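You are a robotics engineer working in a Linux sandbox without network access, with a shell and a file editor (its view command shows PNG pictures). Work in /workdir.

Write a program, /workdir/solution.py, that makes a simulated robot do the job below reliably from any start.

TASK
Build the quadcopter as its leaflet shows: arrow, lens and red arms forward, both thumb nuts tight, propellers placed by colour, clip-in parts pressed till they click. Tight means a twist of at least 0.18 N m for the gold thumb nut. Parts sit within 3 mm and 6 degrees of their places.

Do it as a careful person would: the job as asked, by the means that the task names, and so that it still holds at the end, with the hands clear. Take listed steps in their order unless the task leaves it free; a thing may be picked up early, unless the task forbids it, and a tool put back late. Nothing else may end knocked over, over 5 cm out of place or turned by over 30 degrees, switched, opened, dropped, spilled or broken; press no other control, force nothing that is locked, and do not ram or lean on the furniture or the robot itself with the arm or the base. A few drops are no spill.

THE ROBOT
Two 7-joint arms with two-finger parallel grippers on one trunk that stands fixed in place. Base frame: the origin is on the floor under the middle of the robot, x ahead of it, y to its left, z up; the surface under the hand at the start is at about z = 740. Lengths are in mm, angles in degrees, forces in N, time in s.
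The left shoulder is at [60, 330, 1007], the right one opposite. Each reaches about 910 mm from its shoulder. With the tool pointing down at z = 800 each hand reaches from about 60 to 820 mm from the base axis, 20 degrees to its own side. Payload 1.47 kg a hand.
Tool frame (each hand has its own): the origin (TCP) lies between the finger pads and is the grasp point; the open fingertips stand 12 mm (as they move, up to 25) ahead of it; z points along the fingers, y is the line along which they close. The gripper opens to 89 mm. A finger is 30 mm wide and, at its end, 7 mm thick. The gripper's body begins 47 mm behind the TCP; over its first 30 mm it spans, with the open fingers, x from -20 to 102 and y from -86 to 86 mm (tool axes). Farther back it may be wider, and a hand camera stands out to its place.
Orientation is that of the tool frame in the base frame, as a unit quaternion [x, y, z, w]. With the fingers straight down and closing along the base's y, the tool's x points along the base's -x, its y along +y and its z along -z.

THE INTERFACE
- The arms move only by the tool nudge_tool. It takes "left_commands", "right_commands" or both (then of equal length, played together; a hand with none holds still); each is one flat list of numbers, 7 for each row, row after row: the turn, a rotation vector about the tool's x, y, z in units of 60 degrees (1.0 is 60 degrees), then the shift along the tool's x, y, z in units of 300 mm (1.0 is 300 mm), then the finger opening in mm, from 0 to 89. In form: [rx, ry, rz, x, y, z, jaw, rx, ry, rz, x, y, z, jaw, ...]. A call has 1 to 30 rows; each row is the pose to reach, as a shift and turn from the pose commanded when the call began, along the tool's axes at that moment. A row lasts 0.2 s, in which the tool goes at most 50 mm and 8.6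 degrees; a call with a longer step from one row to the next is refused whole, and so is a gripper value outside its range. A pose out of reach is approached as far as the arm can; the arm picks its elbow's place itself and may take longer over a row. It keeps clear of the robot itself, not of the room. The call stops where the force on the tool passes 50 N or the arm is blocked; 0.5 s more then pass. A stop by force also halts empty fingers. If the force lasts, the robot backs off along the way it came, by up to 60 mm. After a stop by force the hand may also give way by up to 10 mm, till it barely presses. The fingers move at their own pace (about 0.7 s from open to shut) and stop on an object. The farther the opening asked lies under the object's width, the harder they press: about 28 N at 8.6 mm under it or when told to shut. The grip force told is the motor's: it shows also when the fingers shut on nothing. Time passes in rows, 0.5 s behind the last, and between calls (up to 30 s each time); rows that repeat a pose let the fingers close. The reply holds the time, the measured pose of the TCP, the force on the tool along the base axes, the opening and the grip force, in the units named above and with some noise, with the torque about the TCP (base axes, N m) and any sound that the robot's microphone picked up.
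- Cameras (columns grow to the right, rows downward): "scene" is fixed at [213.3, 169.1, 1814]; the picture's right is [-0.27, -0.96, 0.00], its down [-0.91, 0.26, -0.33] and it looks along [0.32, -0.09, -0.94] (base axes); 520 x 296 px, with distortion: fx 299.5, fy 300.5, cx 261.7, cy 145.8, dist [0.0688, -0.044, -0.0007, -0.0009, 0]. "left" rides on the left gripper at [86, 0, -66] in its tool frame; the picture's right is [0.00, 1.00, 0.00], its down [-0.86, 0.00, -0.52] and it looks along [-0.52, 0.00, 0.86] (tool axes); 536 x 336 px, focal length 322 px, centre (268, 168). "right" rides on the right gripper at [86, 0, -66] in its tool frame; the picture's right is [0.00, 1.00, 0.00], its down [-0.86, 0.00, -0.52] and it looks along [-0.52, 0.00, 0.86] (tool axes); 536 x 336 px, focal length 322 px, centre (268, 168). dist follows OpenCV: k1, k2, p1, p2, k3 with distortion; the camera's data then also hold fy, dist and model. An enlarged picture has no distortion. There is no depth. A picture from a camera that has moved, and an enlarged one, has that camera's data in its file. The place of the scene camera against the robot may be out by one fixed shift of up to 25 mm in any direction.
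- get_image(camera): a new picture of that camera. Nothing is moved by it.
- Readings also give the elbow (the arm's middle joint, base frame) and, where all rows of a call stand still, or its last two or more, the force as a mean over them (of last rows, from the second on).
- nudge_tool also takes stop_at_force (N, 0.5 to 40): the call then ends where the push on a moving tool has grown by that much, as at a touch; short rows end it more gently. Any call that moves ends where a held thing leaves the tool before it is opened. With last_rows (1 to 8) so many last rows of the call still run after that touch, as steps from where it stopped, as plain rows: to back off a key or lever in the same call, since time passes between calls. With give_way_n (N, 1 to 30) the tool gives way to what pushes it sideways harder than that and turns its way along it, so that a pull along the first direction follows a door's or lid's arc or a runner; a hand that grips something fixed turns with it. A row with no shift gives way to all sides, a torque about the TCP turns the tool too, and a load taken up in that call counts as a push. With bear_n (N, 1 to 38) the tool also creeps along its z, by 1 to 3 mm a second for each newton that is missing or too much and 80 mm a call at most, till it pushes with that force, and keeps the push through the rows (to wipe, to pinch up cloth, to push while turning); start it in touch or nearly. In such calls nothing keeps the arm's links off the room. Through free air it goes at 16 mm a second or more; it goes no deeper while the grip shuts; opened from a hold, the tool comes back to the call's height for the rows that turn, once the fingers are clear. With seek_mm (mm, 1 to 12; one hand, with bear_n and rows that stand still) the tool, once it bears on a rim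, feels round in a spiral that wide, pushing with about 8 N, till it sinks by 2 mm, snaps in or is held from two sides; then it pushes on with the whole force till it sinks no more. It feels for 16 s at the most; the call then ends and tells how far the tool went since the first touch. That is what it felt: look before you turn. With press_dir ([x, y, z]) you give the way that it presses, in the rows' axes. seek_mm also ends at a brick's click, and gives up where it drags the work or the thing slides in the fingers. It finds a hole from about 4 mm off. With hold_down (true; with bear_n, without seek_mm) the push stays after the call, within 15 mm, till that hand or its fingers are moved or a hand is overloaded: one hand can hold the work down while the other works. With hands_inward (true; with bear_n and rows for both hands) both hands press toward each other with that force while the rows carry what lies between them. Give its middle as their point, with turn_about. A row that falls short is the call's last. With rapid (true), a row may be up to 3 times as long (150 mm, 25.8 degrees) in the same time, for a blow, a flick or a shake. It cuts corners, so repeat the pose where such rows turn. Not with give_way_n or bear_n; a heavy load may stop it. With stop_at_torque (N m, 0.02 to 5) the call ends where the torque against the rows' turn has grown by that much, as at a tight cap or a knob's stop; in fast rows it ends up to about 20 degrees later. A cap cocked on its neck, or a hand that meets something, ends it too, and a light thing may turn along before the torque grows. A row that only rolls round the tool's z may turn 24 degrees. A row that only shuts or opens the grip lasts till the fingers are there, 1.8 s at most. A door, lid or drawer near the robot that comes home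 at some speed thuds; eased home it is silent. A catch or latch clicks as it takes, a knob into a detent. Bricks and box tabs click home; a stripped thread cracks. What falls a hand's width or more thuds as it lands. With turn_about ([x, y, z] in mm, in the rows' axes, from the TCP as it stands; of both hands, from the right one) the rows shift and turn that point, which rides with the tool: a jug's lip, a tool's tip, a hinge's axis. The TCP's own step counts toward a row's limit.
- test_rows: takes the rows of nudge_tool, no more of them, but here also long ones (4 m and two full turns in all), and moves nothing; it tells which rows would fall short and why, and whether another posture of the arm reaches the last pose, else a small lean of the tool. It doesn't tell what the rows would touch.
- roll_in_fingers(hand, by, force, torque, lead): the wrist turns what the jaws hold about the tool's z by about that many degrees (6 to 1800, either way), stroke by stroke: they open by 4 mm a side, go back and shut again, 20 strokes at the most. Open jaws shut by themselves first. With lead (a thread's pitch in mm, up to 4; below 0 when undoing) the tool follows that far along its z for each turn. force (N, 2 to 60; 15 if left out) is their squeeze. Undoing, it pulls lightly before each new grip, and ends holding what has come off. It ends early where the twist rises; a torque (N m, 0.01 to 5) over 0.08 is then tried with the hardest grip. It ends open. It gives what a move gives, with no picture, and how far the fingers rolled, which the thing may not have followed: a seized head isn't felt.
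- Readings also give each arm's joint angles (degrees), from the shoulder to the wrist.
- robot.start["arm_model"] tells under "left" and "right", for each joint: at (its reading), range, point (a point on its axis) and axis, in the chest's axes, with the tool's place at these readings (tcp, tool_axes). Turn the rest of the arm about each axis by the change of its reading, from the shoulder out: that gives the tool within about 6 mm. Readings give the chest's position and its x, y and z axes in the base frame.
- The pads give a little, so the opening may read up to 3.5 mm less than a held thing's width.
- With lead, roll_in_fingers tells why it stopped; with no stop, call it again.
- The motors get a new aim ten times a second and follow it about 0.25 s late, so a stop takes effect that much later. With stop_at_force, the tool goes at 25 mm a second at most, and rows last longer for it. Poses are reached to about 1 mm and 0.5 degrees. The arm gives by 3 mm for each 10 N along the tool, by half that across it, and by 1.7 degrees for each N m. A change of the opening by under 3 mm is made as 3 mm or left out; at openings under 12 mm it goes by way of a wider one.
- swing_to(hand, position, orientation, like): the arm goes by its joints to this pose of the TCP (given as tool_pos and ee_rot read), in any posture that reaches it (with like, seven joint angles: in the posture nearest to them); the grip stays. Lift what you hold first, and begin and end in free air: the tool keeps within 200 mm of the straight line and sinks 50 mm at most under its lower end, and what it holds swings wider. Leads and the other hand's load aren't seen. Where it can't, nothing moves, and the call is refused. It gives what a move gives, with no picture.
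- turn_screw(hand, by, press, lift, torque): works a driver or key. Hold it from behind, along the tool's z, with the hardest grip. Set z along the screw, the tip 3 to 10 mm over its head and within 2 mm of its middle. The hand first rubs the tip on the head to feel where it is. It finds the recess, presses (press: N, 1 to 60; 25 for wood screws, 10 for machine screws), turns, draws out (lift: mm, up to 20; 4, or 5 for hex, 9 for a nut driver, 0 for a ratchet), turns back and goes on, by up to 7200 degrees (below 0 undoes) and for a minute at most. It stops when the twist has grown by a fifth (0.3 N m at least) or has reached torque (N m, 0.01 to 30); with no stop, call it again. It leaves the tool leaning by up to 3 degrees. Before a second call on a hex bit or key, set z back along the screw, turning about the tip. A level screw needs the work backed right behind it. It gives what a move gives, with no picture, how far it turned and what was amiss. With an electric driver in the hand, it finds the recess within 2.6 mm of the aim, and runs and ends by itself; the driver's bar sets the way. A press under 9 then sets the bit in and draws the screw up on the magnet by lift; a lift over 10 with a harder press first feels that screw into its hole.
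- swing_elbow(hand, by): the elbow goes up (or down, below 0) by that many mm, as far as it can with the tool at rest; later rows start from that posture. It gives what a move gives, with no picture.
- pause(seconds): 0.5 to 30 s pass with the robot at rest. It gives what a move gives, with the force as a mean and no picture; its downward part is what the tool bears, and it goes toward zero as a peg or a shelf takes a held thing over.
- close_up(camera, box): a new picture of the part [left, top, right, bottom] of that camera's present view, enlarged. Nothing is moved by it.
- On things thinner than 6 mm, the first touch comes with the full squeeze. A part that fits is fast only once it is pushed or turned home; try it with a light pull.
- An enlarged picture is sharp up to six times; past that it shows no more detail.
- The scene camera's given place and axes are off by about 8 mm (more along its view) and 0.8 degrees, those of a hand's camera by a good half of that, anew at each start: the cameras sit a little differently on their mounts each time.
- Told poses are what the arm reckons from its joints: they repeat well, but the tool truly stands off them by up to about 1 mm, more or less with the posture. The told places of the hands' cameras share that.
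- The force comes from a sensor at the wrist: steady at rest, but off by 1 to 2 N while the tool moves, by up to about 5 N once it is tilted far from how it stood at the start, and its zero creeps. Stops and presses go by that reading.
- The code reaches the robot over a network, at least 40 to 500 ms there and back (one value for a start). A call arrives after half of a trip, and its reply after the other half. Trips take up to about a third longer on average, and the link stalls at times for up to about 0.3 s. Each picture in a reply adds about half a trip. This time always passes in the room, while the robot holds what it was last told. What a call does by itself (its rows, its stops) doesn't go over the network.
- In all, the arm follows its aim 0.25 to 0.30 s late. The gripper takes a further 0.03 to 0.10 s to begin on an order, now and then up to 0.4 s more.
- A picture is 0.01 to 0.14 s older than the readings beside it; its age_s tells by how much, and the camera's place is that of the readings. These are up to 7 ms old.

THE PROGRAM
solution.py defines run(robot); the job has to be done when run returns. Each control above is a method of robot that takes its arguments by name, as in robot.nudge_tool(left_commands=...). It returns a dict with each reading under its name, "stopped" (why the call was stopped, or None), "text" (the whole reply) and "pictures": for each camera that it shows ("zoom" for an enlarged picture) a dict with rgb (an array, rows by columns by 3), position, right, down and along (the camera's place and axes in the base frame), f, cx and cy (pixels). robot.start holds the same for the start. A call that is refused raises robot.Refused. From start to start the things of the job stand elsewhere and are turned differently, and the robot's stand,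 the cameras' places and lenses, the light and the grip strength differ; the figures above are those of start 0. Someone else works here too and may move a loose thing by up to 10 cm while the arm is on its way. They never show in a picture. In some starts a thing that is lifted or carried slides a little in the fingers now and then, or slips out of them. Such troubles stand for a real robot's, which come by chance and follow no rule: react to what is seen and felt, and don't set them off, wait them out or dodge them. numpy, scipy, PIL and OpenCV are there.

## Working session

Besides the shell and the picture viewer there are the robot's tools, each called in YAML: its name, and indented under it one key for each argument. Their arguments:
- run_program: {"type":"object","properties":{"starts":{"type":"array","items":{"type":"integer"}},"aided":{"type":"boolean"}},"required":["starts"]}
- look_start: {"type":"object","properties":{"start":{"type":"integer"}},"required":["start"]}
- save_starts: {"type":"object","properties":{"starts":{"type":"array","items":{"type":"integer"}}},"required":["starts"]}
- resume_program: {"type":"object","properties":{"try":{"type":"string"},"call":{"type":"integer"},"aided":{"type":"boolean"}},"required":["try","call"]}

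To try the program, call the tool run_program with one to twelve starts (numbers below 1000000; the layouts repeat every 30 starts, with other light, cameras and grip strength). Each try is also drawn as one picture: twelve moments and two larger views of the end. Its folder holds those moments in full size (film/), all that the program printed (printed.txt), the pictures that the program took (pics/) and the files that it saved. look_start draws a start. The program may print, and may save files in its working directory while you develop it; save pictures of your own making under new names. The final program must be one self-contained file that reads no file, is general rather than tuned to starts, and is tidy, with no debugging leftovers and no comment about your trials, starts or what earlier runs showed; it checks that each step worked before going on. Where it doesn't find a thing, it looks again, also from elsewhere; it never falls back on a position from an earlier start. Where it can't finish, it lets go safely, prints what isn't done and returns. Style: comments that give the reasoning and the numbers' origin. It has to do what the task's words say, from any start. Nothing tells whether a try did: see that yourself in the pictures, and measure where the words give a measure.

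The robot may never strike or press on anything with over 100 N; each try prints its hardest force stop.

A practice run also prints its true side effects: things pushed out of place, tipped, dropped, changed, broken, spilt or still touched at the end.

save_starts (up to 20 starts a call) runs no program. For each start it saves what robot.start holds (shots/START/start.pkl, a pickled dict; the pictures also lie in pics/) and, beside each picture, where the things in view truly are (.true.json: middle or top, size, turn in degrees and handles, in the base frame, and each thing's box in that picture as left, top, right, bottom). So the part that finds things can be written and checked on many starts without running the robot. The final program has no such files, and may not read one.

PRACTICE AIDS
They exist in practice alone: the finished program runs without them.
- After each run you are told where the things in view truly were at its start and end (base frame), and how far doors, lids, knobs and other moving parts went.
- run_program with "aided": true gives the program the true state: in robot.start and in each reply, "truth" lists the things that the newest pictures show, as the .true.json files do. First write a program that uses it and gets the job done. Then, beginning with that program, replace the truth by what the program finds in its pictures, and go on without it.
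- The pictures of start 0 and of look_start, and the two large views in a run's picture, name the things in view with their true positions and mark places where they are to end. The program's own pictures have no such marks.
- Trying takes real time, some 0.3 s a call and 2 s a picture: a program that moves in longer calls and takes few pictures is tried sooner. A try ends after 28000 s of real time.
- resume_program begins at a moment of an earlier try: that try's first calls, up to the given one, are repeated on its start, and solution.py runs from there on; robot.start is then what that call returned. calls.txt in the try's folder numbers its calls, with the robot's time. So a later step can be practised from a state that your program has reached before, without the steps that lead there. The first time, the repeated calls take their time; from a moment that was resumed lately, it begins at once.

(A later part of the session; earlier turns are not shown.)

```bash
cd /workdir; cat src/f_plans.py
```

```text
# ---------------------------------------------------------------------------
# Choosing grasps and places
# ---------------------------------------------------------------------------
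CLEAR = 115.0  # nothing on the bench stands higher than this, the built mast (97 mm) included
# Height of the TCP over a nut's underside while it is turned: the fingertips then pass 2.5 mm
# over the battery's frame, which stands 11 mm high.
NUT_GRIP = 13.5 + tip_reach(26)
SWEPT = Shape([("body", prism(circle(100), -46, 25)), ("body", prism(circle(216), -300, -46))])  # by a rolling hand
# The middle lines of the finished quadcopter, in the hub's frame.
SPINE = np.array([carry(turn(Z, a), (r, 0, 0)) for a in range(45, 360, 90) for r in range(0, 151, 15)]
                 + [(0, y, 0) for y in range(-105, 106, 15)])
# The height at which a fingertip presses, if not the top: on an arm's root, and inside the plate's frame.
PRESS_LEVEL = {RED_ARM: 34, WHITE_ARM: 34, PLATE: 3}
MEETING_SPOTS = np.array([(540, 0), (470, 0), (600, 0), (540, 140), (540, -140), (450, 220), (450, -220)])
APPROACH = 55.0  # length of the straight, slow way in to a grasp


class Grasp:
    """A pose of the tool in a part's frame, on one of its pinches."""

    def __init__(self, kind, pinch, T, cost):
        self.kind, self.pinch, self.T, self.cost = kind, pinch, T, cost
        self.shut = whole_hand(round(pinch.width))

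    def opening(self, spare):
        return min(89, round(self.pinch.width) + 2 * spare)

    def fits(self):
        """Whether nothing but the pads would touch the part."""
        return all(room(whole_hand(self.opening(spare)), self.T, [(self.kind.shape, np.eye(4))], 1) > 0.4 for spare in (1, 5))


@functools.lru_cache(maxsize=None)
def grasps_of(kind, aside=0):
    """All ways to take a kind: each pinch, from all round it, at several depths, either way round.

    The pinch lies aside mm from the pads' middle line.
    """
    grasps = []
    for pinch in kind.pinches:
        first = -Z if abs(pinch.across[2]) < 0.5 else X
        for angle in np.arange(0, 360, 7.5):
            along = carry(turn(pinch.across, angle), first)
            half = np.abs(along) @ pinch.half
            for overlap, y, x in itertools.product((15, 11.5, 8.7, 6.5, 5), (pinch.across, -pinch.across), {aside, -aside}):
                if overlap < 2 * half + 7:
                    T = pose(pinch.middle, np.c_[np.cross(y, along), y, along]) @ shift(x, 0, overlap - half - tip_reach(pinch.width))
                    grasps.append(Grasp(kind, pinch, T, pinch.cost + 0.05 * max(0, 12 - overlap) ** 2 + aside / 5))
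    return grasps, np.array([grasp.T for grasp in grasps]), np.array([grasp.cost for grasp in grasps])


def lean_of(T):
    """Degrees by which the fingers of one or many tool poses point away from straight down."""
    return np.degrees(np.arccos(np.clip(-T[..., 2, 2], -1, 1)))


def lowest_tip(grasps, tools):
    """The height of the fingertips' lowest corner for each grasp, from its tool pose."""
    tips = np.array([tip_reach(grasp.pinch.width) for grasp in grasps])
    return tools[:, 2, 3] + tips * tools[:, 2, 2] - 15 * np.abs(tools[:, 2, 0])


def levelled(kind, T):
    """A round part's pose with its y level, so that one of its pinches closes level."""
    if kind.folds or abs(T[2, 2]) > 0.999:
        return T
    return T @ turn(Z, heading(T[2, :3]))


class Pick:
    """A grasp that a hand can make on a thing where it lies.

    spare is the gap to each open finger. T is the tool's pose in the thing's frame; it differs
    from the grasp's where the fingers come askew and turn the thing square as they shut.
    """

    def __init__(self, hand, thing, grasp, T, spare, cost):
        self.hand, self.thing, self.grasp, self.T, self.spare, self.cost = hand, thing, grasp, T, spare, cost


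class Planner:
    def __init__(self, rig, bench):
        self.rig, self.bench = rig, bench
        self.failed = []  # tool poses at which a grasp has gone wrong

    def above(self, hand, T, bodies):
        """The pose in free air over T, and its posture; bodies are what the tool carries, itself included."""
        rise = max(0, self.bench.level + CLEAR - min(lowest(shape, T @ local) for shape, local in bodies))
        inward = unit((hand.shoulder - T[:3, 3]) * (1, 1, 0))
        for slant in (0, 0.5, 1, -0.5) if rise else (0,):
            high = pose(rise * (Z + slant * inward)) @ T
            joints = hand.arm.posture(high)
            if joints is not None and all(room(shape, high @ local, self.bench.leaflets) > 5 for shape, local in bodies):
                return high, joints
        return None

    def reaches(self, hand, T, shape):
        """Whether the hand can go to T, back from it along its fingers, and up from either."""
        back = T @ shift(z=-APPROACH)
        # On its way up the wrist passes the shoulder's height, and the elbow folds no closer than that.
        return all(hand.arm.span(P) > 255 and hand.arm.posture(P) is not None and self.above(hand, P, [(shape, np.eye(4))])
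                   for P in (T, back))

    def picks(self, thing, hands, extra=0.0, skew=0, aside=0, budget=600):
        """The grasps that can be made on a thing, cheapest first. extra is a further cost for each grasp."""
        thing.T = levelled(thing.kind, thing.T)
        grasps, local, cost = grasps_of(thing.kind, aside)
        squared = turned_about(thing.T, thing.middle, turn(Z, skew))
        tools, lean = squared @ local, lean_of(squared @ local)
        corner = lowest_tip(grasps, tools)
        cost = np.where((lean < 80) & (corner > self.bench.floor(thing.middle) - 7), cost + extra + 0.02 * lean + abs(skew) / 8, np.inf)
        cost[corner < self.bench.level + 1.5] = np.inf
        for old in self.failed:
            cost += 2.5 * (np.abs(tools - old)[:, :3] @ (1, 1, 1, 0.1) < 0.6).all(1)
        wrists = tools[:, :3, 3] - 250 * tools[:, :3, 2]
        queue = []
        for hand in hands:
            stretch = norm(wrists - hand.shoulder)
            total = np.where(stretch < 722, cost + stretch / 1000, np.inf)
            queue += [(total[i], len(queue) + i, hand, i) for i in np.flatnonzero(np.isfinite(total))]
        queue = [(total, n, hand, grasps[i]) for n, (total, _, hand, i) in enumerate(queue)]
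        heapq.heapify(queue)
        while queue and budget:
            total, n, hand, entry = heapq.heappop(queue)
            if isinstance(entry, Pick):
                yield entry
                continue
            T = squared @ entry.T
            if not entry.fits or hand.arm.posture(T) is None:
                continue
            budget -= 1
            least = self.bench.room(entry.shut, T, thing, enough=5)
            for spare in (8, 5, 3) if least > 1.2 else ():
                opened = whole_hand(entry.opening(spare))
                gaps = [self.bench.room(opened, T @ shift(z=-back), thing, enough=5) for back in (0, APPROACH / 2)]
                if min(gaps) > 1.2 and (not skew or room(opened, T, [thing.body]) > 1.5):
                    if self.reaches(hand, T, opened):
                        # Tight places and a wrist near its end stop cost more; it waits for its turn again.
                        total += 0.25 * (5 - min(gaps + [least])) + 0.15 * (8 - spare) + abs(hand.roll(T)) / 300
                        heapq.heappush(queue, (total, n, hand, Pick(hand, thing, entry, inv(thing.T) @ T, spare, total)))
                    break

    def can_set(self, hand, T, width, *but, spare=0.8):
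        """Whether the hand can let go of something that wide at T."""
        shapes = [whole_hand(min(89, round(width) + wider)) for wider in (0, 8)]
        return (hand.arm.posture(T) is not None and all(self.bench.room(shape, T, *but, enough=2) > spare for shape in shapes)
                and self.reaches(hand, T, shapes[1]))

    def seat_for(self, hand, tool, width, seats, *but, spare=0.8):
        """Of seats that are all right for a part, the one that suits the hand best; tool is in the part's frame."""
        for seat in sorted(seats, key=lambda seat: abs(hand.roll(self.bench.hub.T @ seat @ tool))):
            if self.can_set(hand, self.bench.hub.T @ seat @ tool, width, *but, spare=spare):
                return seat
        return None

    def mounting_cost(self, step):
        """What each grasp costs when the part is pressed home with it."""
        grasps, local, _ = grasps_of(step.kind)
        lean = lean_of(local)
        firm = np.array([grasp.pinch.firm for grasp in grasps])
        cost = np.where(firm & (lean < step.lean + 1), 0.04 * lean, np.inf)
        if step.kind is MAST:
            # Only a camera on the side of the rod sees the rod's end, and only one that looks down sees the socket too.
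            cost += 3 * ramp(lean, 45, 68)
            cost[local[:, 2, 0] > -0.3] = np.inf
        if step.kind is CAMERA:
            # From behind, the thumb nut hides its frame.
            cost[local[:, 1, 0] < -0.5] = np.inf
        return cost

    def direct(self, thing, step, hands):
        """A pick after which the part can go straight to its seat."""
        for pick in itertools.islice(self.picks(thing, hands, self.mounting_cost(step)), 60):
            if self.seat_for(pick.hand, pick.grasp.T, pick.grasp.pinch.width, step.seats, thing) is not None:
                return pick
        return None

    def free_spots(self, hand, kind, *but):
        """Places on the bare bench with room for a part and the fingers round it, handiest first."""
        others = self.bench.bodies(*but) + self.bench.kept_free
        taken = cKDTree(np.vstack([carry(T, shape.probes)[:, :2] for shape, T in others] + [np.zeros((1, 2))]))
        spots = np.array([(x, hand.side * y) for x in range(250, 700, 20) for y in range(-200, 520, 20)], float)
        spare = np.minimum(taken.query(spots)[0] - 10, spots[:, 0] - BENCH_EDGE - 15) - kind.shape.radius
        cost = norm(spots - (400, hand.side * 230)) - 5 * np.minimum(spare, 45)
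        good = [spots[i] for i in np.argsort(cost) if spare[i] > 5 and self.bench.floor(spots[i]) == self.bench.level]
        chosen = []
        for spot in good:
            if len(chosen) < 4 and all(norm(spot - other) > 70 for other in chosen):
                chosen.append(spot)
        return chosen

    def rest_for(self, hand, thing, tool, width, rests, step=None):
        """Where the hand can lay a part down, if possible so that it can then go straight to its seat."""
        kind, options = thing.kind, []
        for number, up in enumerate(rests):
            if not kind.folds and abs(up[2]) < 0.99:
                # A round part lies on any side: take the one on which the fingers close level.
                side = unit(np.cross(tool[:3, 1], Z))
                sides = [s * side * np.sqrt(1 - up[2] ** 2) + up[2] * Z for s in (-1, 1)] if side.any() else []
            else:
                sides = [up]
            for up in sides:
                if lean_of(swing(up, Z) @ tool) < 80:
                    for rank, spot in enumerate(self.free_spots(hand, kind, thing)):
                        for yaw in range(0, 360, 30):
                            T = lying(kind, up, yaw, *spot, self.bench.level)
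                            options.append((10 * number + rank + abs(hand.roll(T @ tool)) / 180, len(options), T))
        feasible = (T for _, _, T in sorted(options)[:100] if self.can_set(hand, T @ tool, width, thing))
        best, least, was = None, np.inf, thing.T
        for T in itertools.islice(feasible, 14 if step else 1):
            thing.T = T
            onward = step and self.direct(thing, step, self.rig.hands)
            thing.T, cost = was, onward.cost if onward else 50
            if cost < least:
                best, least = T, cost
            if least < 4:
                break
        return best

    def relay(self, thing, rests):
        """A pick after which the part can be laid down nearby in one of these rests."""
        # In a tight place the fingers may have to come askew, or take the part with the pads' edge.
        for skew, aside in ((0, 0), (0, 5), (12, 0), (-12, 0), (0, 10), (24, 0), (-24, 0)):
            _, local, _ = grasps_of(thing.kind, aside)
            lean = np.min([lean_of(swing(up, Z) @ local) for up in rests], axis=0)
            extra = np.where(lean < 80, 0.02 * lean, np.inf) if thing.kind is not MAST else 0.0
            for pick in itertools.islice(self.picks(thing, self.rig.hands, extra, skew, aside), 25):
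                if self.rest_for(pick.hand, thing, pick.grasp.T, pick.grasp.pinch.width, rests) is not None:
                    return pick
        return None

    def meeting(self, giver, thing, tool, width, step, gap=2.5, worst=np.inf):
        """How the other hand can take a part over: cost, grasp and the part's pose in the air, or None.

        gap is what has to stay between the hands; grasps that cost more than worst aren't tried.
        """
        kind, taker = thing.kind, self.rig.other(giver)
        grasps, local, cost = grasps_of(kind)
        # Failing a grasp that mounts the part, one that lays it down the right way up will do.
        rest = lying(kind, kind.rests[0], 0, 0, 0, 0) @ local
        lays = (lean_of(rest) < 50) & (np.abs(rest[:, 2, 1]) < 0.2) & (lowest_tip(grasps, rest) > 1.5)
        cost = cost + np.minimum(self.mounting_cost(step), np.where(lays, 4, np.inf))
        cost[local[:, :3, 2] @ tool[:3, 2] > 0.2] = np.inf
        placed = 0
        for i in np.argsort(cost)[:600]:
            grasp = grasps[i]
            if cost[i] >= worst or placed > 5:
                break
            pairs = ((round(width), grasp.opening(6)), (round(width) + 10, grasp.opening(0)))
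            if all(room(whole_hand(b), grasp.T, [(whole_hand(min(89, a)), tool)], 3) > gap for a, b in pairs) and grasp.fits:
                T, placed = self.meeting_place(giver, tool, taker, grasp.T), placed + 1
                if T is not None:
                    return cost[i], grasp, T
        return None

    def meeting_place(self, giver, given, taker, taken):
        """A pose of the part before the chest at which both hands come from their own sides."""
        left, right = (given, taken) if giver.side > 0 else (taken, given)
        apart, mean = unit(right[:3, 2] - left[:3, 2]), left[:3, 2] + right[:3, 2]
        level = swing(apart, Y)
        # If the part should fall, it is better off beside the quadcopter than on it.
        for x, y in sorted(MEETING_SPOTS, key=lambda spot: -min(220, norm(spot - self.bench.hub.T[:2, 3]))):
            options = []
            for angle in range(0, 360, 20):
                T, postures = shift(x, y, self.bench.level + 260) @ turn(Y, angle) @ level, []
                for (hand, tool), back in itertools.product(((giver, given), (taker, taken)), (0, APPROACH + 60)):
                    postures.append(hand.arm.posture(T @ tool @ shift(z=-back)))
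                    if postures[-1] is None or room(whole_hand(40), T @ tool @ shift(z=-back), self.bench.leaflets) < 8:
                        break
                else:
                    ease = sum(np.abs(joints[[4, 6]]).sum() for joints in postures) / 600 + (T[:3, :3] @ mean)[2]
                    options.append((ease, len(options), T))
            if options:
                return min(options)[2]
        return None

    def handover(self, thing, step):
        """The pick after which the other hand can take the part over best."""
        tried, best, least = set(), None, np.inf
        for pick in itertools.islice(self.picks(thing, self.rig.hands), 300):
            if pick.cost > least:
                break
            grasp = pick.grasp
            alike = (grasp.pinch.width, *np.round([*grasp.pinch.middle, grasp.cost, lean_of(grasp.T) / 30], 0))
            if alike not in tried:
                tried.add(alike)
                meeting = self.meeting(pick.hand, thing, grasp.T, grasp.pinch.width, step, worst=least - pick.cost)
                if meeting:
                    best, least = pick, pick.cost + meeting[0]
        return best

    def steadying(self, thing, worker, shape, at):
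        """A pick on the hub's end that is far from a built part, clear of the hand that works there; or None."""
        holder, hub, options = self.rig.other(worker), self.bench.hub, []
        for grasp in grasps_of(HUB)[0]:
            T = hub.T @ grasp.T
            if grasp.pinch.middle[1] * thing.seat[1, 3] < 0 and lean_of(T) < 62:
                apart = norm(carry(T, (0, 0, -250)) - carry(at, (0, 0, -250)))
                options.append((grasp.cost + lean_of(T) / 30 - min(apart, 260) / 50 + abs(holder.roll(T)) / 180, len(options), grasp))
        for cost, _, grasp in sorted(options):
            T = hub.T @ grasp.T
            if (grasp.fits and room(whole_hand(grasp.opening(6)), T, [(shape, at)], 12) > 10
                    and all(self.can_set(holder, T @ shift(z=-back), grasp.opening(2), hub, spare=1.5) for back in (0, 25))):
                return Pick(holder, hub, grasp, grasp.T, 6, cost)
        return None

    def by_side(self, thing):
        """Both hands; first the one on whose side of the hub a built part is."""
        return sorted(self.rig.hands, key=lambda hand: -hand.side * (thing.middle - self.bench.hub.middle)[1])

    def on_nut(self, nut):
        """A hand, its pose over a nut, and the other hand's hold on the hub."""
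        for hand in self.by_side(nut):
            # Half-way through its range, the wrist can roll either way.
            over = tool_at(carry(nut.T, (0, 0, NUT_GRIP)), heading(nut.middle - hand.shoulder))
            hold = self.reaches(hand, over, whole_hand(40)) and self.steadying(nut, hand, SWEPT, over)
            if hold:
                return hand, over, hold
        raise Trouble("the hands have no room to turn the nut and hold the quadcopter")

    def on_beam(self, arm):
        """A pick on a mounted arm's beam and the other hand's hold on the hub; either may be None."""
        grasps, local, _ = grasps_of(arm.kind)
        beam = np.array([grasp.pinch.width == 18 for grasp in grasps]) & (lean_of(local) < 25)
        # Best is a grasp far from the root, with the camera facing the hub.
        pick = next(self.picks(arm, self.by_side(arm)[:1], np.where(beam, -local[:, 0, 3] / 20 - local[:, 0, 0], np.inf)), None)
        return pick, pick and self.steadying(arm, pick.hand, whole_hand(40), arm.T @ pick.T)

    def fingertip(self, thing):
        """A hand and its pose for pressing on the middle of a mounted part with shut fingers, or None."""
        top = carry(thing.T, thing.anchor + Z * PRESS_LEVEL.get(thing.kind, thing.kind.shape.high[2]))
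        for hand in sorted(self.rig.hands, key=lambda hand: hand.parked):
            for roll in (0, 30, -30, 60, -60, 90, -90):
                T = tool_at(top + Z * tip_reach(0), heading(top - hand.shoulder) + roll)
                if self.bench.room(whole_hand(0), T, thing, enough=2) > 1 and self.reaches(hand, T, whole_hand(0)):
                    return hand, T
        return None

    def in_the_way(self, site):
        """The loose parts that lie where the quadcopter or the fingers beside it will be."""
        spine = cKDTree(carry(site, SPINE)[:, :2])
        return [thing for kind in PARTS for thing in self.bench.loose(kind)
                if spine.query(carry(thing.T, kind.shape.probes)[:, :2])[0].min() < 38]

    def site(self):
        """Where to build: a pose of the hub at which both hands reach all four motors; None if it may stay."""
        bench, hub = self.bench, self.bench.hub
        motors = SPINE[norm(SPINE) > 149]
        trees = [(thing, cKDTree(carry(thing.T, thing.kind.shape.probes)[:, :2])) for thing in bench.things if thing is not hub]
        places = [pose((*hub.T[:2, 3], bench.level)) @ turn(Z, heading(hub.T[:3, 0]))]
        places += [shift(x, y, bench.level) @ turn(Z, yaw)
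                   for x in range(340, 561, 20) for y in range(-120, 121, 20) for yaw in (0, -15, 15)]
        points = np.array([carry(T, SPINE)[:, :2] for T in places])
        ends = np.array([carry(T, motors)[:, :2] for T in places])
        stretch = np.max([norm(ends - hand.shoulder[:2]).max(1) for hand in self.rig.hands], axis=0)
        # A part that is dropped near the bench's edge might go over it.
        margin = points[..., 0].min(1) - BENCH_EDGE
        cost = np.where((stretch < 700) & (margin > 20), stretch / 200 + ramp(stretch, 660, 700) + 0.7 * ramp(margin, 85, 35), np.inf)
        # With the studs side by side, each hand turns the nut on its side while the other holds the far end.
        cost[0] += -0.5 if abs(hub.T[1, 1]) > 0.93 else np.inf
        for thing, tree in trees:
            distance = tree.query(points)[0].min(1)
            # An arm's motor is 16 mm in radius, and the fingers beside an arm reach out 30 mm.
            cost += np.where(distance < 28, 100, 0) if thing.kind in BOARDS else 3 * (distance < 40) + ramp(distance, 70, 40)
        best = int(np.argmin(cost))
        return places[best] if best else None
```

```bash
cd /workdir; cat src/g_handling.py
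```

```text
# ---------------------------------------------------------------------------
# Moving about, looking and handling
# ---------------------------------------------------------------------------
EMPTY = 0.7  # fingers shut on nothing read less than this; on a blade, the thinnest thing, they read 1.5


class Load:
    """A thing in the fingers: its pose in the tool frame, and the pinch by which it is held."""

    def __init__(self, thing, T, pinch, opening):
        self.thing, self.T, self.pinch, self.opening = thing, T, pinch, opening
        self.share = 0.0  # how well it fitted in the last picture
        self.astray = False  # whether it may sit quite otherwise than it is thought to


class Worker:
    def __init__(self, robot):
        self.rig, self.bench = Rig(robot), Bench()
        self.planner = Planner(self.rig, self.bench)
        self.ready = False  # whether the cameras are calibrated and the bench is surveyed
        self.attempt = 0  # how often the present action has gone wrong

    # -- moving about --

    def carried(self, hand):
        bodies = [(whole_hand(round(max(hand.opening, hand.jaw))), np.eye(4))]
        return bodies + ([(hand.load.thing.kind.shape, hand.load.T)] if hand.load else [])

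    def mind_load(self, hand):
        """Tells from the opening whether the load is still held as it was taken."""
        load = hand.load
        if load and hand.opening < EMPTY:
            hand.load = None
            raise Trouble(f"the {load.thing.kind.name} slipped out of the fingers")
        if load and not load.astray and abs(hand.opening - load.opening) > 3.5:
            load.astray = True
            raise Trouble(f"the {load.thing.kind.name} has turned over between the fingers")

    def height(self, hand, T):
        return min(lowest(shape, T @ local) for shape, local in self.carried(hand)) - self.bench.level

    def slide(self, hand, T, slow=False):
        """A straight move that has to arrive; slow ones end at a touch."""
        reply = hand.follow([T], mm=12, stop_at_force=6) if slow else hand.follow([T], mm=30)
        self.mind_load(hand)
        if reply["stopped"] or gap(hand.tool, T)[0] > 3:
            raise Trouble(f"the {hand.name} hand didn't get where it was sent")

    def rise(self, hand):
        if self.height(hand, hand.tool) < CLEAR - 15:
            high = self.planner.above(hand, hand.tool, self.carried(hand))
            inward = unit((hand.shoulder - hand.tool[:3, 3]) * (1, 1, 0))
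            hand.follow([high[0] if high else pose(CLEAR * (Z + 0.3 * inward)) @ hand.tool], mm=35)
            self.mind_load(hand)

    def swings_clear(self, hand, start, end):
        bodies = self.carried(hand)
        low = min(CLEAR - 20, self.height(hand, hand.arm.forward(start)[0]) - 5)
        for share in np.linspace(0, 1, 13)[1:-1]:
            T = hand.arm.forward(start + (end - start) * share)[0]
            if self.height(hand, T) < low or any(room(shape, T @ local, self.bench.leaflets) < 5 for shape, local in bodies):
                return False
        return True

    def swing(self, hand, T, joints):
        """By the joints to a pose in free air: at once, or else by way of a high pose near the robot."""
        between = []
        for share in (0.5, 0, 1):
            bearing = hand.arm.bearing(hand.tool) * (1 - share) + hand.arm.bearing(T) * share
            roll = np.clip(hand.roll(hand.tool) * (1 - share) + hand.roll(T) * share, -150, 150)
            between.append(tool_at(hand.shoulder + carry(turn(Z, bearing), (460, 0, 10)), bearing + roll))
        for route in ([], between[:1], between[1:]):
            stops = [(P, hand.arm.posture(P)) for P in route] + [(T, joints)]
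            postures = [hand.joints] + [posture for _, posture in stops]
            if all(self.swings_clear(hand, a, b) for a, b in zip(postures, postures[1:])):
                try:
                    for P, posture in stops:
                        if hand.swing_to(P, posture)["stopped"]:
                            self.mind_load(hand)
                            raise Trouble(f"the {hand.name} arm was stopped on its way")
                    return
                except self.rig.robot.Refused:
                    continue
        raise Trouble(f"the {hand.name} arm found no way")

    def travel(self, hand, T, alone=True):
        """Brings the tool to T through free air, having sent the other hand aside."""
        if alone:
            self.park(self.rig.other(hand))
        hand.parked = False
        high = self.planner.above(hand, T, self.carried(hand))
        if high is None:
            raise Trouble(f"a pose is out of the {hand.name} hand's reach")
        self.rise(hand)
        self.swing(hand, *high)
        self.mind_load(hand)
        if self.height(hand, T) < CLEAR - 1 or hand.jaw and abs(hand.opening - hand.jaw) > 3:
            self.slide(hand, T)

    def park(self, hand):
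        if not hand.parked:
            self.travel(hand, tool_at((330, hand.side * 590, 1000), hand.side * 45), alone=False)
            hand.parked = True

    # -- looking --

    def viewpoints(self, hand, target, wishes):
        """For each wished (distance, roll, pitch) of the camera, the nearest pose that the hand can take."""
        # Each new attempt looks from other sides, in case glare or a shadow was to blame.
        bodies, poses, aside = self.carried(hand), [], (0, 25, -25)[self.attempt % 3]
        changes = sorted(((d, r, p) for d in (0, 50, 110) for r in range(-180, 180, 30) for p in (0, -12, 12, 25)),
                         key=lambda c: c[0] / 2 + abs(c[1]) / 2 + abs(c[2]))
        for distance, roll, pitch in wishes:
            for d, r, p in changes:
                T = viewpoint(target, distance + d, heading(target - hand.shoulder) + roll + aside + r, pitch + p)
                if (self.height(hand, T) > CLEAR - 1 and all(gap(T, other)[1] > 20 for other in poses)
                        and self.planner.above(hand, T, bodies)):
                    poses.append(T)
                    break
        return poses

    def picture_of(self, hand, points, *subjects):
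        picture = hand.picture(points)
        picture.blockers = self.bench.hiders(*subjects)
        if hand.load and hand.load.thing not in subjects:
            picture.hands.append((hand.load.thing.kind.shape, picture.tool @ hand.load.T))
        return picture

    def views(self, hand, thing, wishes, margin=12):
        points = np.vstack([carry(thing.T, thing.kind.shape.points) + margin * v for v in (X, -X, Y, -Y)])
        pictures = []
        for T in self.viewpoints(hand, thing.middle, wishes):
            self.travel(hand, T)
            pictures.append(self.picture_of(hand, points, thing))
        if not pictures:
            raise Trouble(f"the {hand.name} camera can't get near the {thing.kind.name}")
        return pictures

    def nearest_hand(self, point):
        return min(self.rig.hands, key=lambda hand: norm(point - hand.shoulder) - 120 * (not hand.parked))

    def overview(self, spots, distance=430):
        """Pictures from straight above these spots."""
        pictures = {hand: [] for hand in self.rig.hands}
        for x, y in spots:
            target = np.array([x, y, self.bench.level])
            hand = self.rig.left if y > 0 else self.rig.right
            for T in self.viewpoints(hand, target, [(distance, -heading(target - hand.shoulder), 0)]):
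                self.travel(hand, T)
                pictures[hand].append(hand.picture())
        return pictures

    def locate(self, thing, hand):
        """A close look at a loose thing from two sides. Forgets it where it isn't there."""
        kind, bench = thing.kind, self.bench
        distance = 175 + 0.5 * kind.shape.radius
        pictures = self.views(hand, thing, [(distance, -45, 22), (distance, 45, 38)])
        fit = fit_pose(kind.shape, thing.T, pictures, stiffness(6, 5), (5, 3, 1.5, 1))
        if fit.share < 0.65 or len(kind.rests) > 1 and kind not in ARMS:
            floor, perched = max(bench.floor(thing.middle), lowest(kind.shape, thing.T) - 3), bench.perched(thing)
            other = bench.seek(kind, pictures, thing.middle, 25, floor, bench.masked(pictures[0], kind, perched, thing), perched)
            fit = other if other and other.merit > fit.merit else fit
        if kind in PROPELLERS:
            over = turned_about(np.eye(4), Z * BLADE_LEVEL, turn(X, 180))
            twins = [fit_pose(kind.shape, T, pictures, stiffness(6, 5), (2, 1.5, 1)) for T in (fit.T, fit.T @ over)]
            fit = max(twins, key=lambda twin: twin.merit)
        if kind is BATTERY and abs(fit.T[2, 2]) > 0.7:
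            # Only its label tells its top from its underside.
            over = turned_about(np.eye(4), kind.shape.middle, turn(Y, 180))
            upright = fit.T if fit.T[2, 2] > 0 else fit.T @ over
            fit.T = upright if printed(upright @ shift(z=kind.shape.high[2]), pictures) else upright @ over
        if fit.share < 0.42 or fit.matched < 3 * kind.shape.radius:
            if not thing.seen:
                bench.duds.append((kind, thing.middle))
            bench.things.remove(thing)
            raise Trouble(f"the {kind.name} isn't where it was seen")
        thing.T, thing.seen = fit.T, True
        return pictures

    # -- handling --

    def close_on(self, hand, thing, grasp):
        """Shuts the fingers, which draws the part to their middle."""
        pinch = grasp.pinch
        hand.set_jaw(0)
        if not pinch.width - 4.5 < hand.opening < pinch.width + 4.5 or hand.opening < EMPTY:
            return False
        T = inv(hand.tool) @ thing.T
        middle, across = carry(T, pinch.middle), T[:3, :3] @ pinch.across
        T = shift(y=-middle[1]) @ turned_about(T, middle, swing(across, Y * np.sign(across[1])))
        hand.load = Load(thing, T, pinch, hand.opening)
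        return True

    def check_load(self, hand, picture=None):
        """Measures how the held part sits in the fingers; it may have slid or turned between the pads."""
        load, shape = hand.load, hand.load.thing.kind.shape
        self.mind_load(hand)
        picture = picture or hand.picture(carry(hand.tool @ load.T, shape.points))
        picture.blockers = self.bench.hiders(load.thing)
        # The pads leave a part free along x and z and about y, and hold it in the other ways.
        prior = stiffness((1.2, 2.5, 1.2), (1.2, 0.5, 1.2), load.pinch.middle, load.T[:3, :3]) / (1 if load.pinch.firm else 9)
        fit = near = fit_pose(shape, picture.tool @ load.T, [picture], prior, (2.5, 1.5, 1, 0.7))
        # One picture tells depth poorly, so a part is taken to have slid far only where that fits much better.
        if fit.share < max(0.5, 0.7 * load.share):
            middle = carry(load.T, load.pinch.middle)
            for x, z, angle in itertools.product((0, -5, 5), (0, -4, 4), (0, -14, 14)):
                T = picture.tool @ shift(x, 0, z) @ turned_about(load.T, middle, turn(Y, angle))
                other = fit_pose(shape, T, [picture], prior / 4, (4, 2.5, 1.5, 0.7))
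                fit = other if other.merit > max(fit.merit, 1.5 * near.merit) else fit
        if fit.share > 0.35:
            load.T, load.share = inv(picture.tool) @ fit.T, fit.share
        return fit.share > 0.35

    def grip(self, pick, pictures, alone=True):
        """Makes a planned grasp, after a last look from just before it."""
        hand, thing, grasp, shape = pick.hand, pick.thing, pick.grasp, pick.thing.kind.shape
        hand.jaw = grasp.opening(pick.spare)
        self.travel(hand, thing.T @ pick.T @ shift(z=-APPROACH), alone)
        picture = self.picture_of(hand, carry(thing.T, shape.points), thing)
        fit = fit_pose(shape, thing.T, [picture], stiffness(2, 1.5) if pictures else stiffness(0.5, 1), (3, 2, 1, 0.7))
        if fit.share > 0.33 and pictures:
            fit = fit_pose(shape, fit.T, pictures + [picture], stiffness(3, 3), (4, 2, 1, 0.7))
        if fit.share < 0.33:
            raise Trouble(f"the {thing.kind.name} no longer lies as it did")
        thing.T = fit.T
        if thing.kind is HUB:
            self.bench.move_hub(fit.T)
        goal = thing.T @ pick.T
        hand.follow([goal @ shift(z=-APPROACH + 8), goal], mm=10, stop_at_force=5)
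        if gap(hand.tool, goal)[0] > 2.5 or not self.close_on(hand, thing, grasp):
            self.planner.failed.append(goal)
            self.let_go(hand, hand.opening if hand.jaw == 0 else grasp.pinch.width)
            raise Trouble(f"the fingers didn't close on the {thing.kind.name} as they should")

    def take(self, pick, pictures):
        hand, thing = pick.hand, pick.thing
        self.grip(pick, pictures)
        perched, down = self.bench.perched(thing), hand.tool
        self.bench.things.remove(thing)
        # Straight up at first, off any peg.
        lifted = shift(z=22) @ down
        if hand.arm.posture(lifted) is not None:
            hand.follow([lifted], mm=8, stop_at_force=30)
            self.mind_load(hand)
        if perched and not self.bench.fit_core([self.picture_of(hand, None)], 3):
            hand.follow([down], mm=8, stop_at_force=5)
            self.bench.things.append(thing)
            self.let_go(hand, hand.opening)
            raise Trouble(f"the quadcopter comes up with the {thing.kind.name}")
        self.rise(hand)
        if not self.check_load(hand):
            raise Trouble(f"the {thing.kind.name} doesn't sit in the fingers as it should")

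    def let_go(self, hand, width):
        """Opens a little, then draws back along the fingers."""
        hand.set_jaw(width + 9)
        hand.load = None
        hand.follow([hand.tool @ shift(z=-30), hand.tool @ shift(z=-APPROACH)], mm=15)

    def put_down(self, hand, T):
        """Lowers the held thing until it touches down at T, and leaves it there."""
        load = hand.load
        goal = T @ inv(load.T)
        self.travel(hand, shift(z=60) @ goal)
        hand.follow([shift(z=-6) @ goal], mm=8, stop_at_force=3.5)
        load.thing.T = hand.tool @ load.T
        self.mind_load(hand)
        if lowest(load.thing.kind.shape, load.thing.T) - self.bench.level > 12 and not load.astray:
            load.astray = True
            self.bench.kept_free.append(load.thing.body)
            raise Trouble(f"something lies where the {load.thing.kind.name} was to be put down")
        self.bench.things.append(load.thing)
        self.let_go(hand, hand.opening)

    def lay_aside(self, hand, step=None):
        load, tool = hand.load, inv(hand.load.T)
        # If the part can't be laid in any of its rests, it is set down as it hangs from the fingers.
        for rests in (load.thing.kind.rests, [-tool[:3, 2]]):
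            T = self.planner.rest_for(hand, load.thing, tool, load.pinch.width, rests, step)
            if T is not None:
                return self.put_down(hand, T)
        raise Trouble(f"there is no place to put the {load.thing.kind.name} down")

    def hand_over(self, giver, step):
        """The other hand takes the part from another side; returns that hand."""
        load, taker = giver.load, self.rig.other(giver)
        thing, shape = load.thing, load.thing.kind.shape
        # The part never sits just as planned; if need be, less room between the hands will do.
        situation = giver, thing, inv(load.T), load.pinch.width, step
        meeting = self.planner.meeting(*situation) or self.planner.meeting(*situation, gap=0.5)
        if meeting is None:
            raise Trouble(f"the {thing.kind.name} can't be handed over")
        _, grasp, T = meeting
        self.travel(giver, T @ inv(load.T))
        self.check_load(giver)
        thing.T = giver.tool @ load.T
        taker.jaw = grasp.opening(6)
        self.travel(taker, thing.T @ grasp.T @ shift(z=-APPROACH - 60), alone=False)
        self.slide(taker, thing.T @ grasp.T @ shift(z=-30))
        picture = taker.picture(carry(thing.T, shape.points))
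        picture.hands.append((fingers(round(giver.opening)), giver.tool))
        fit = fit_pose(shape, thing.T, [picture], stiffness(2, 1.2), (3, 2, 1, 0.7))
        thing.T = fit.T if fit.share > 0.35 else thing.T
        taker.follow([thing.T @ grasp.T @ shift(z=-18), thing.T @ grasp.T], mm=6, stop_at_force=3)
        taken = gap(taker.tool, thing.T @ grasp.T)[0] < 3 and self.close_on(taker, thing, grasp)
        leaver = giver if taken else taker
        self.let_go(leaver, load.pinch.width if taken else grasp.pinch.width)
        leaver.follow([leaver.tool @ shift(z=-60)])
        self.park(leaver)
        if not taken or not self.check_load(taker):
            raise Trouble(f"handing the {thing.kind.name} over went wrong")
        return taker
```

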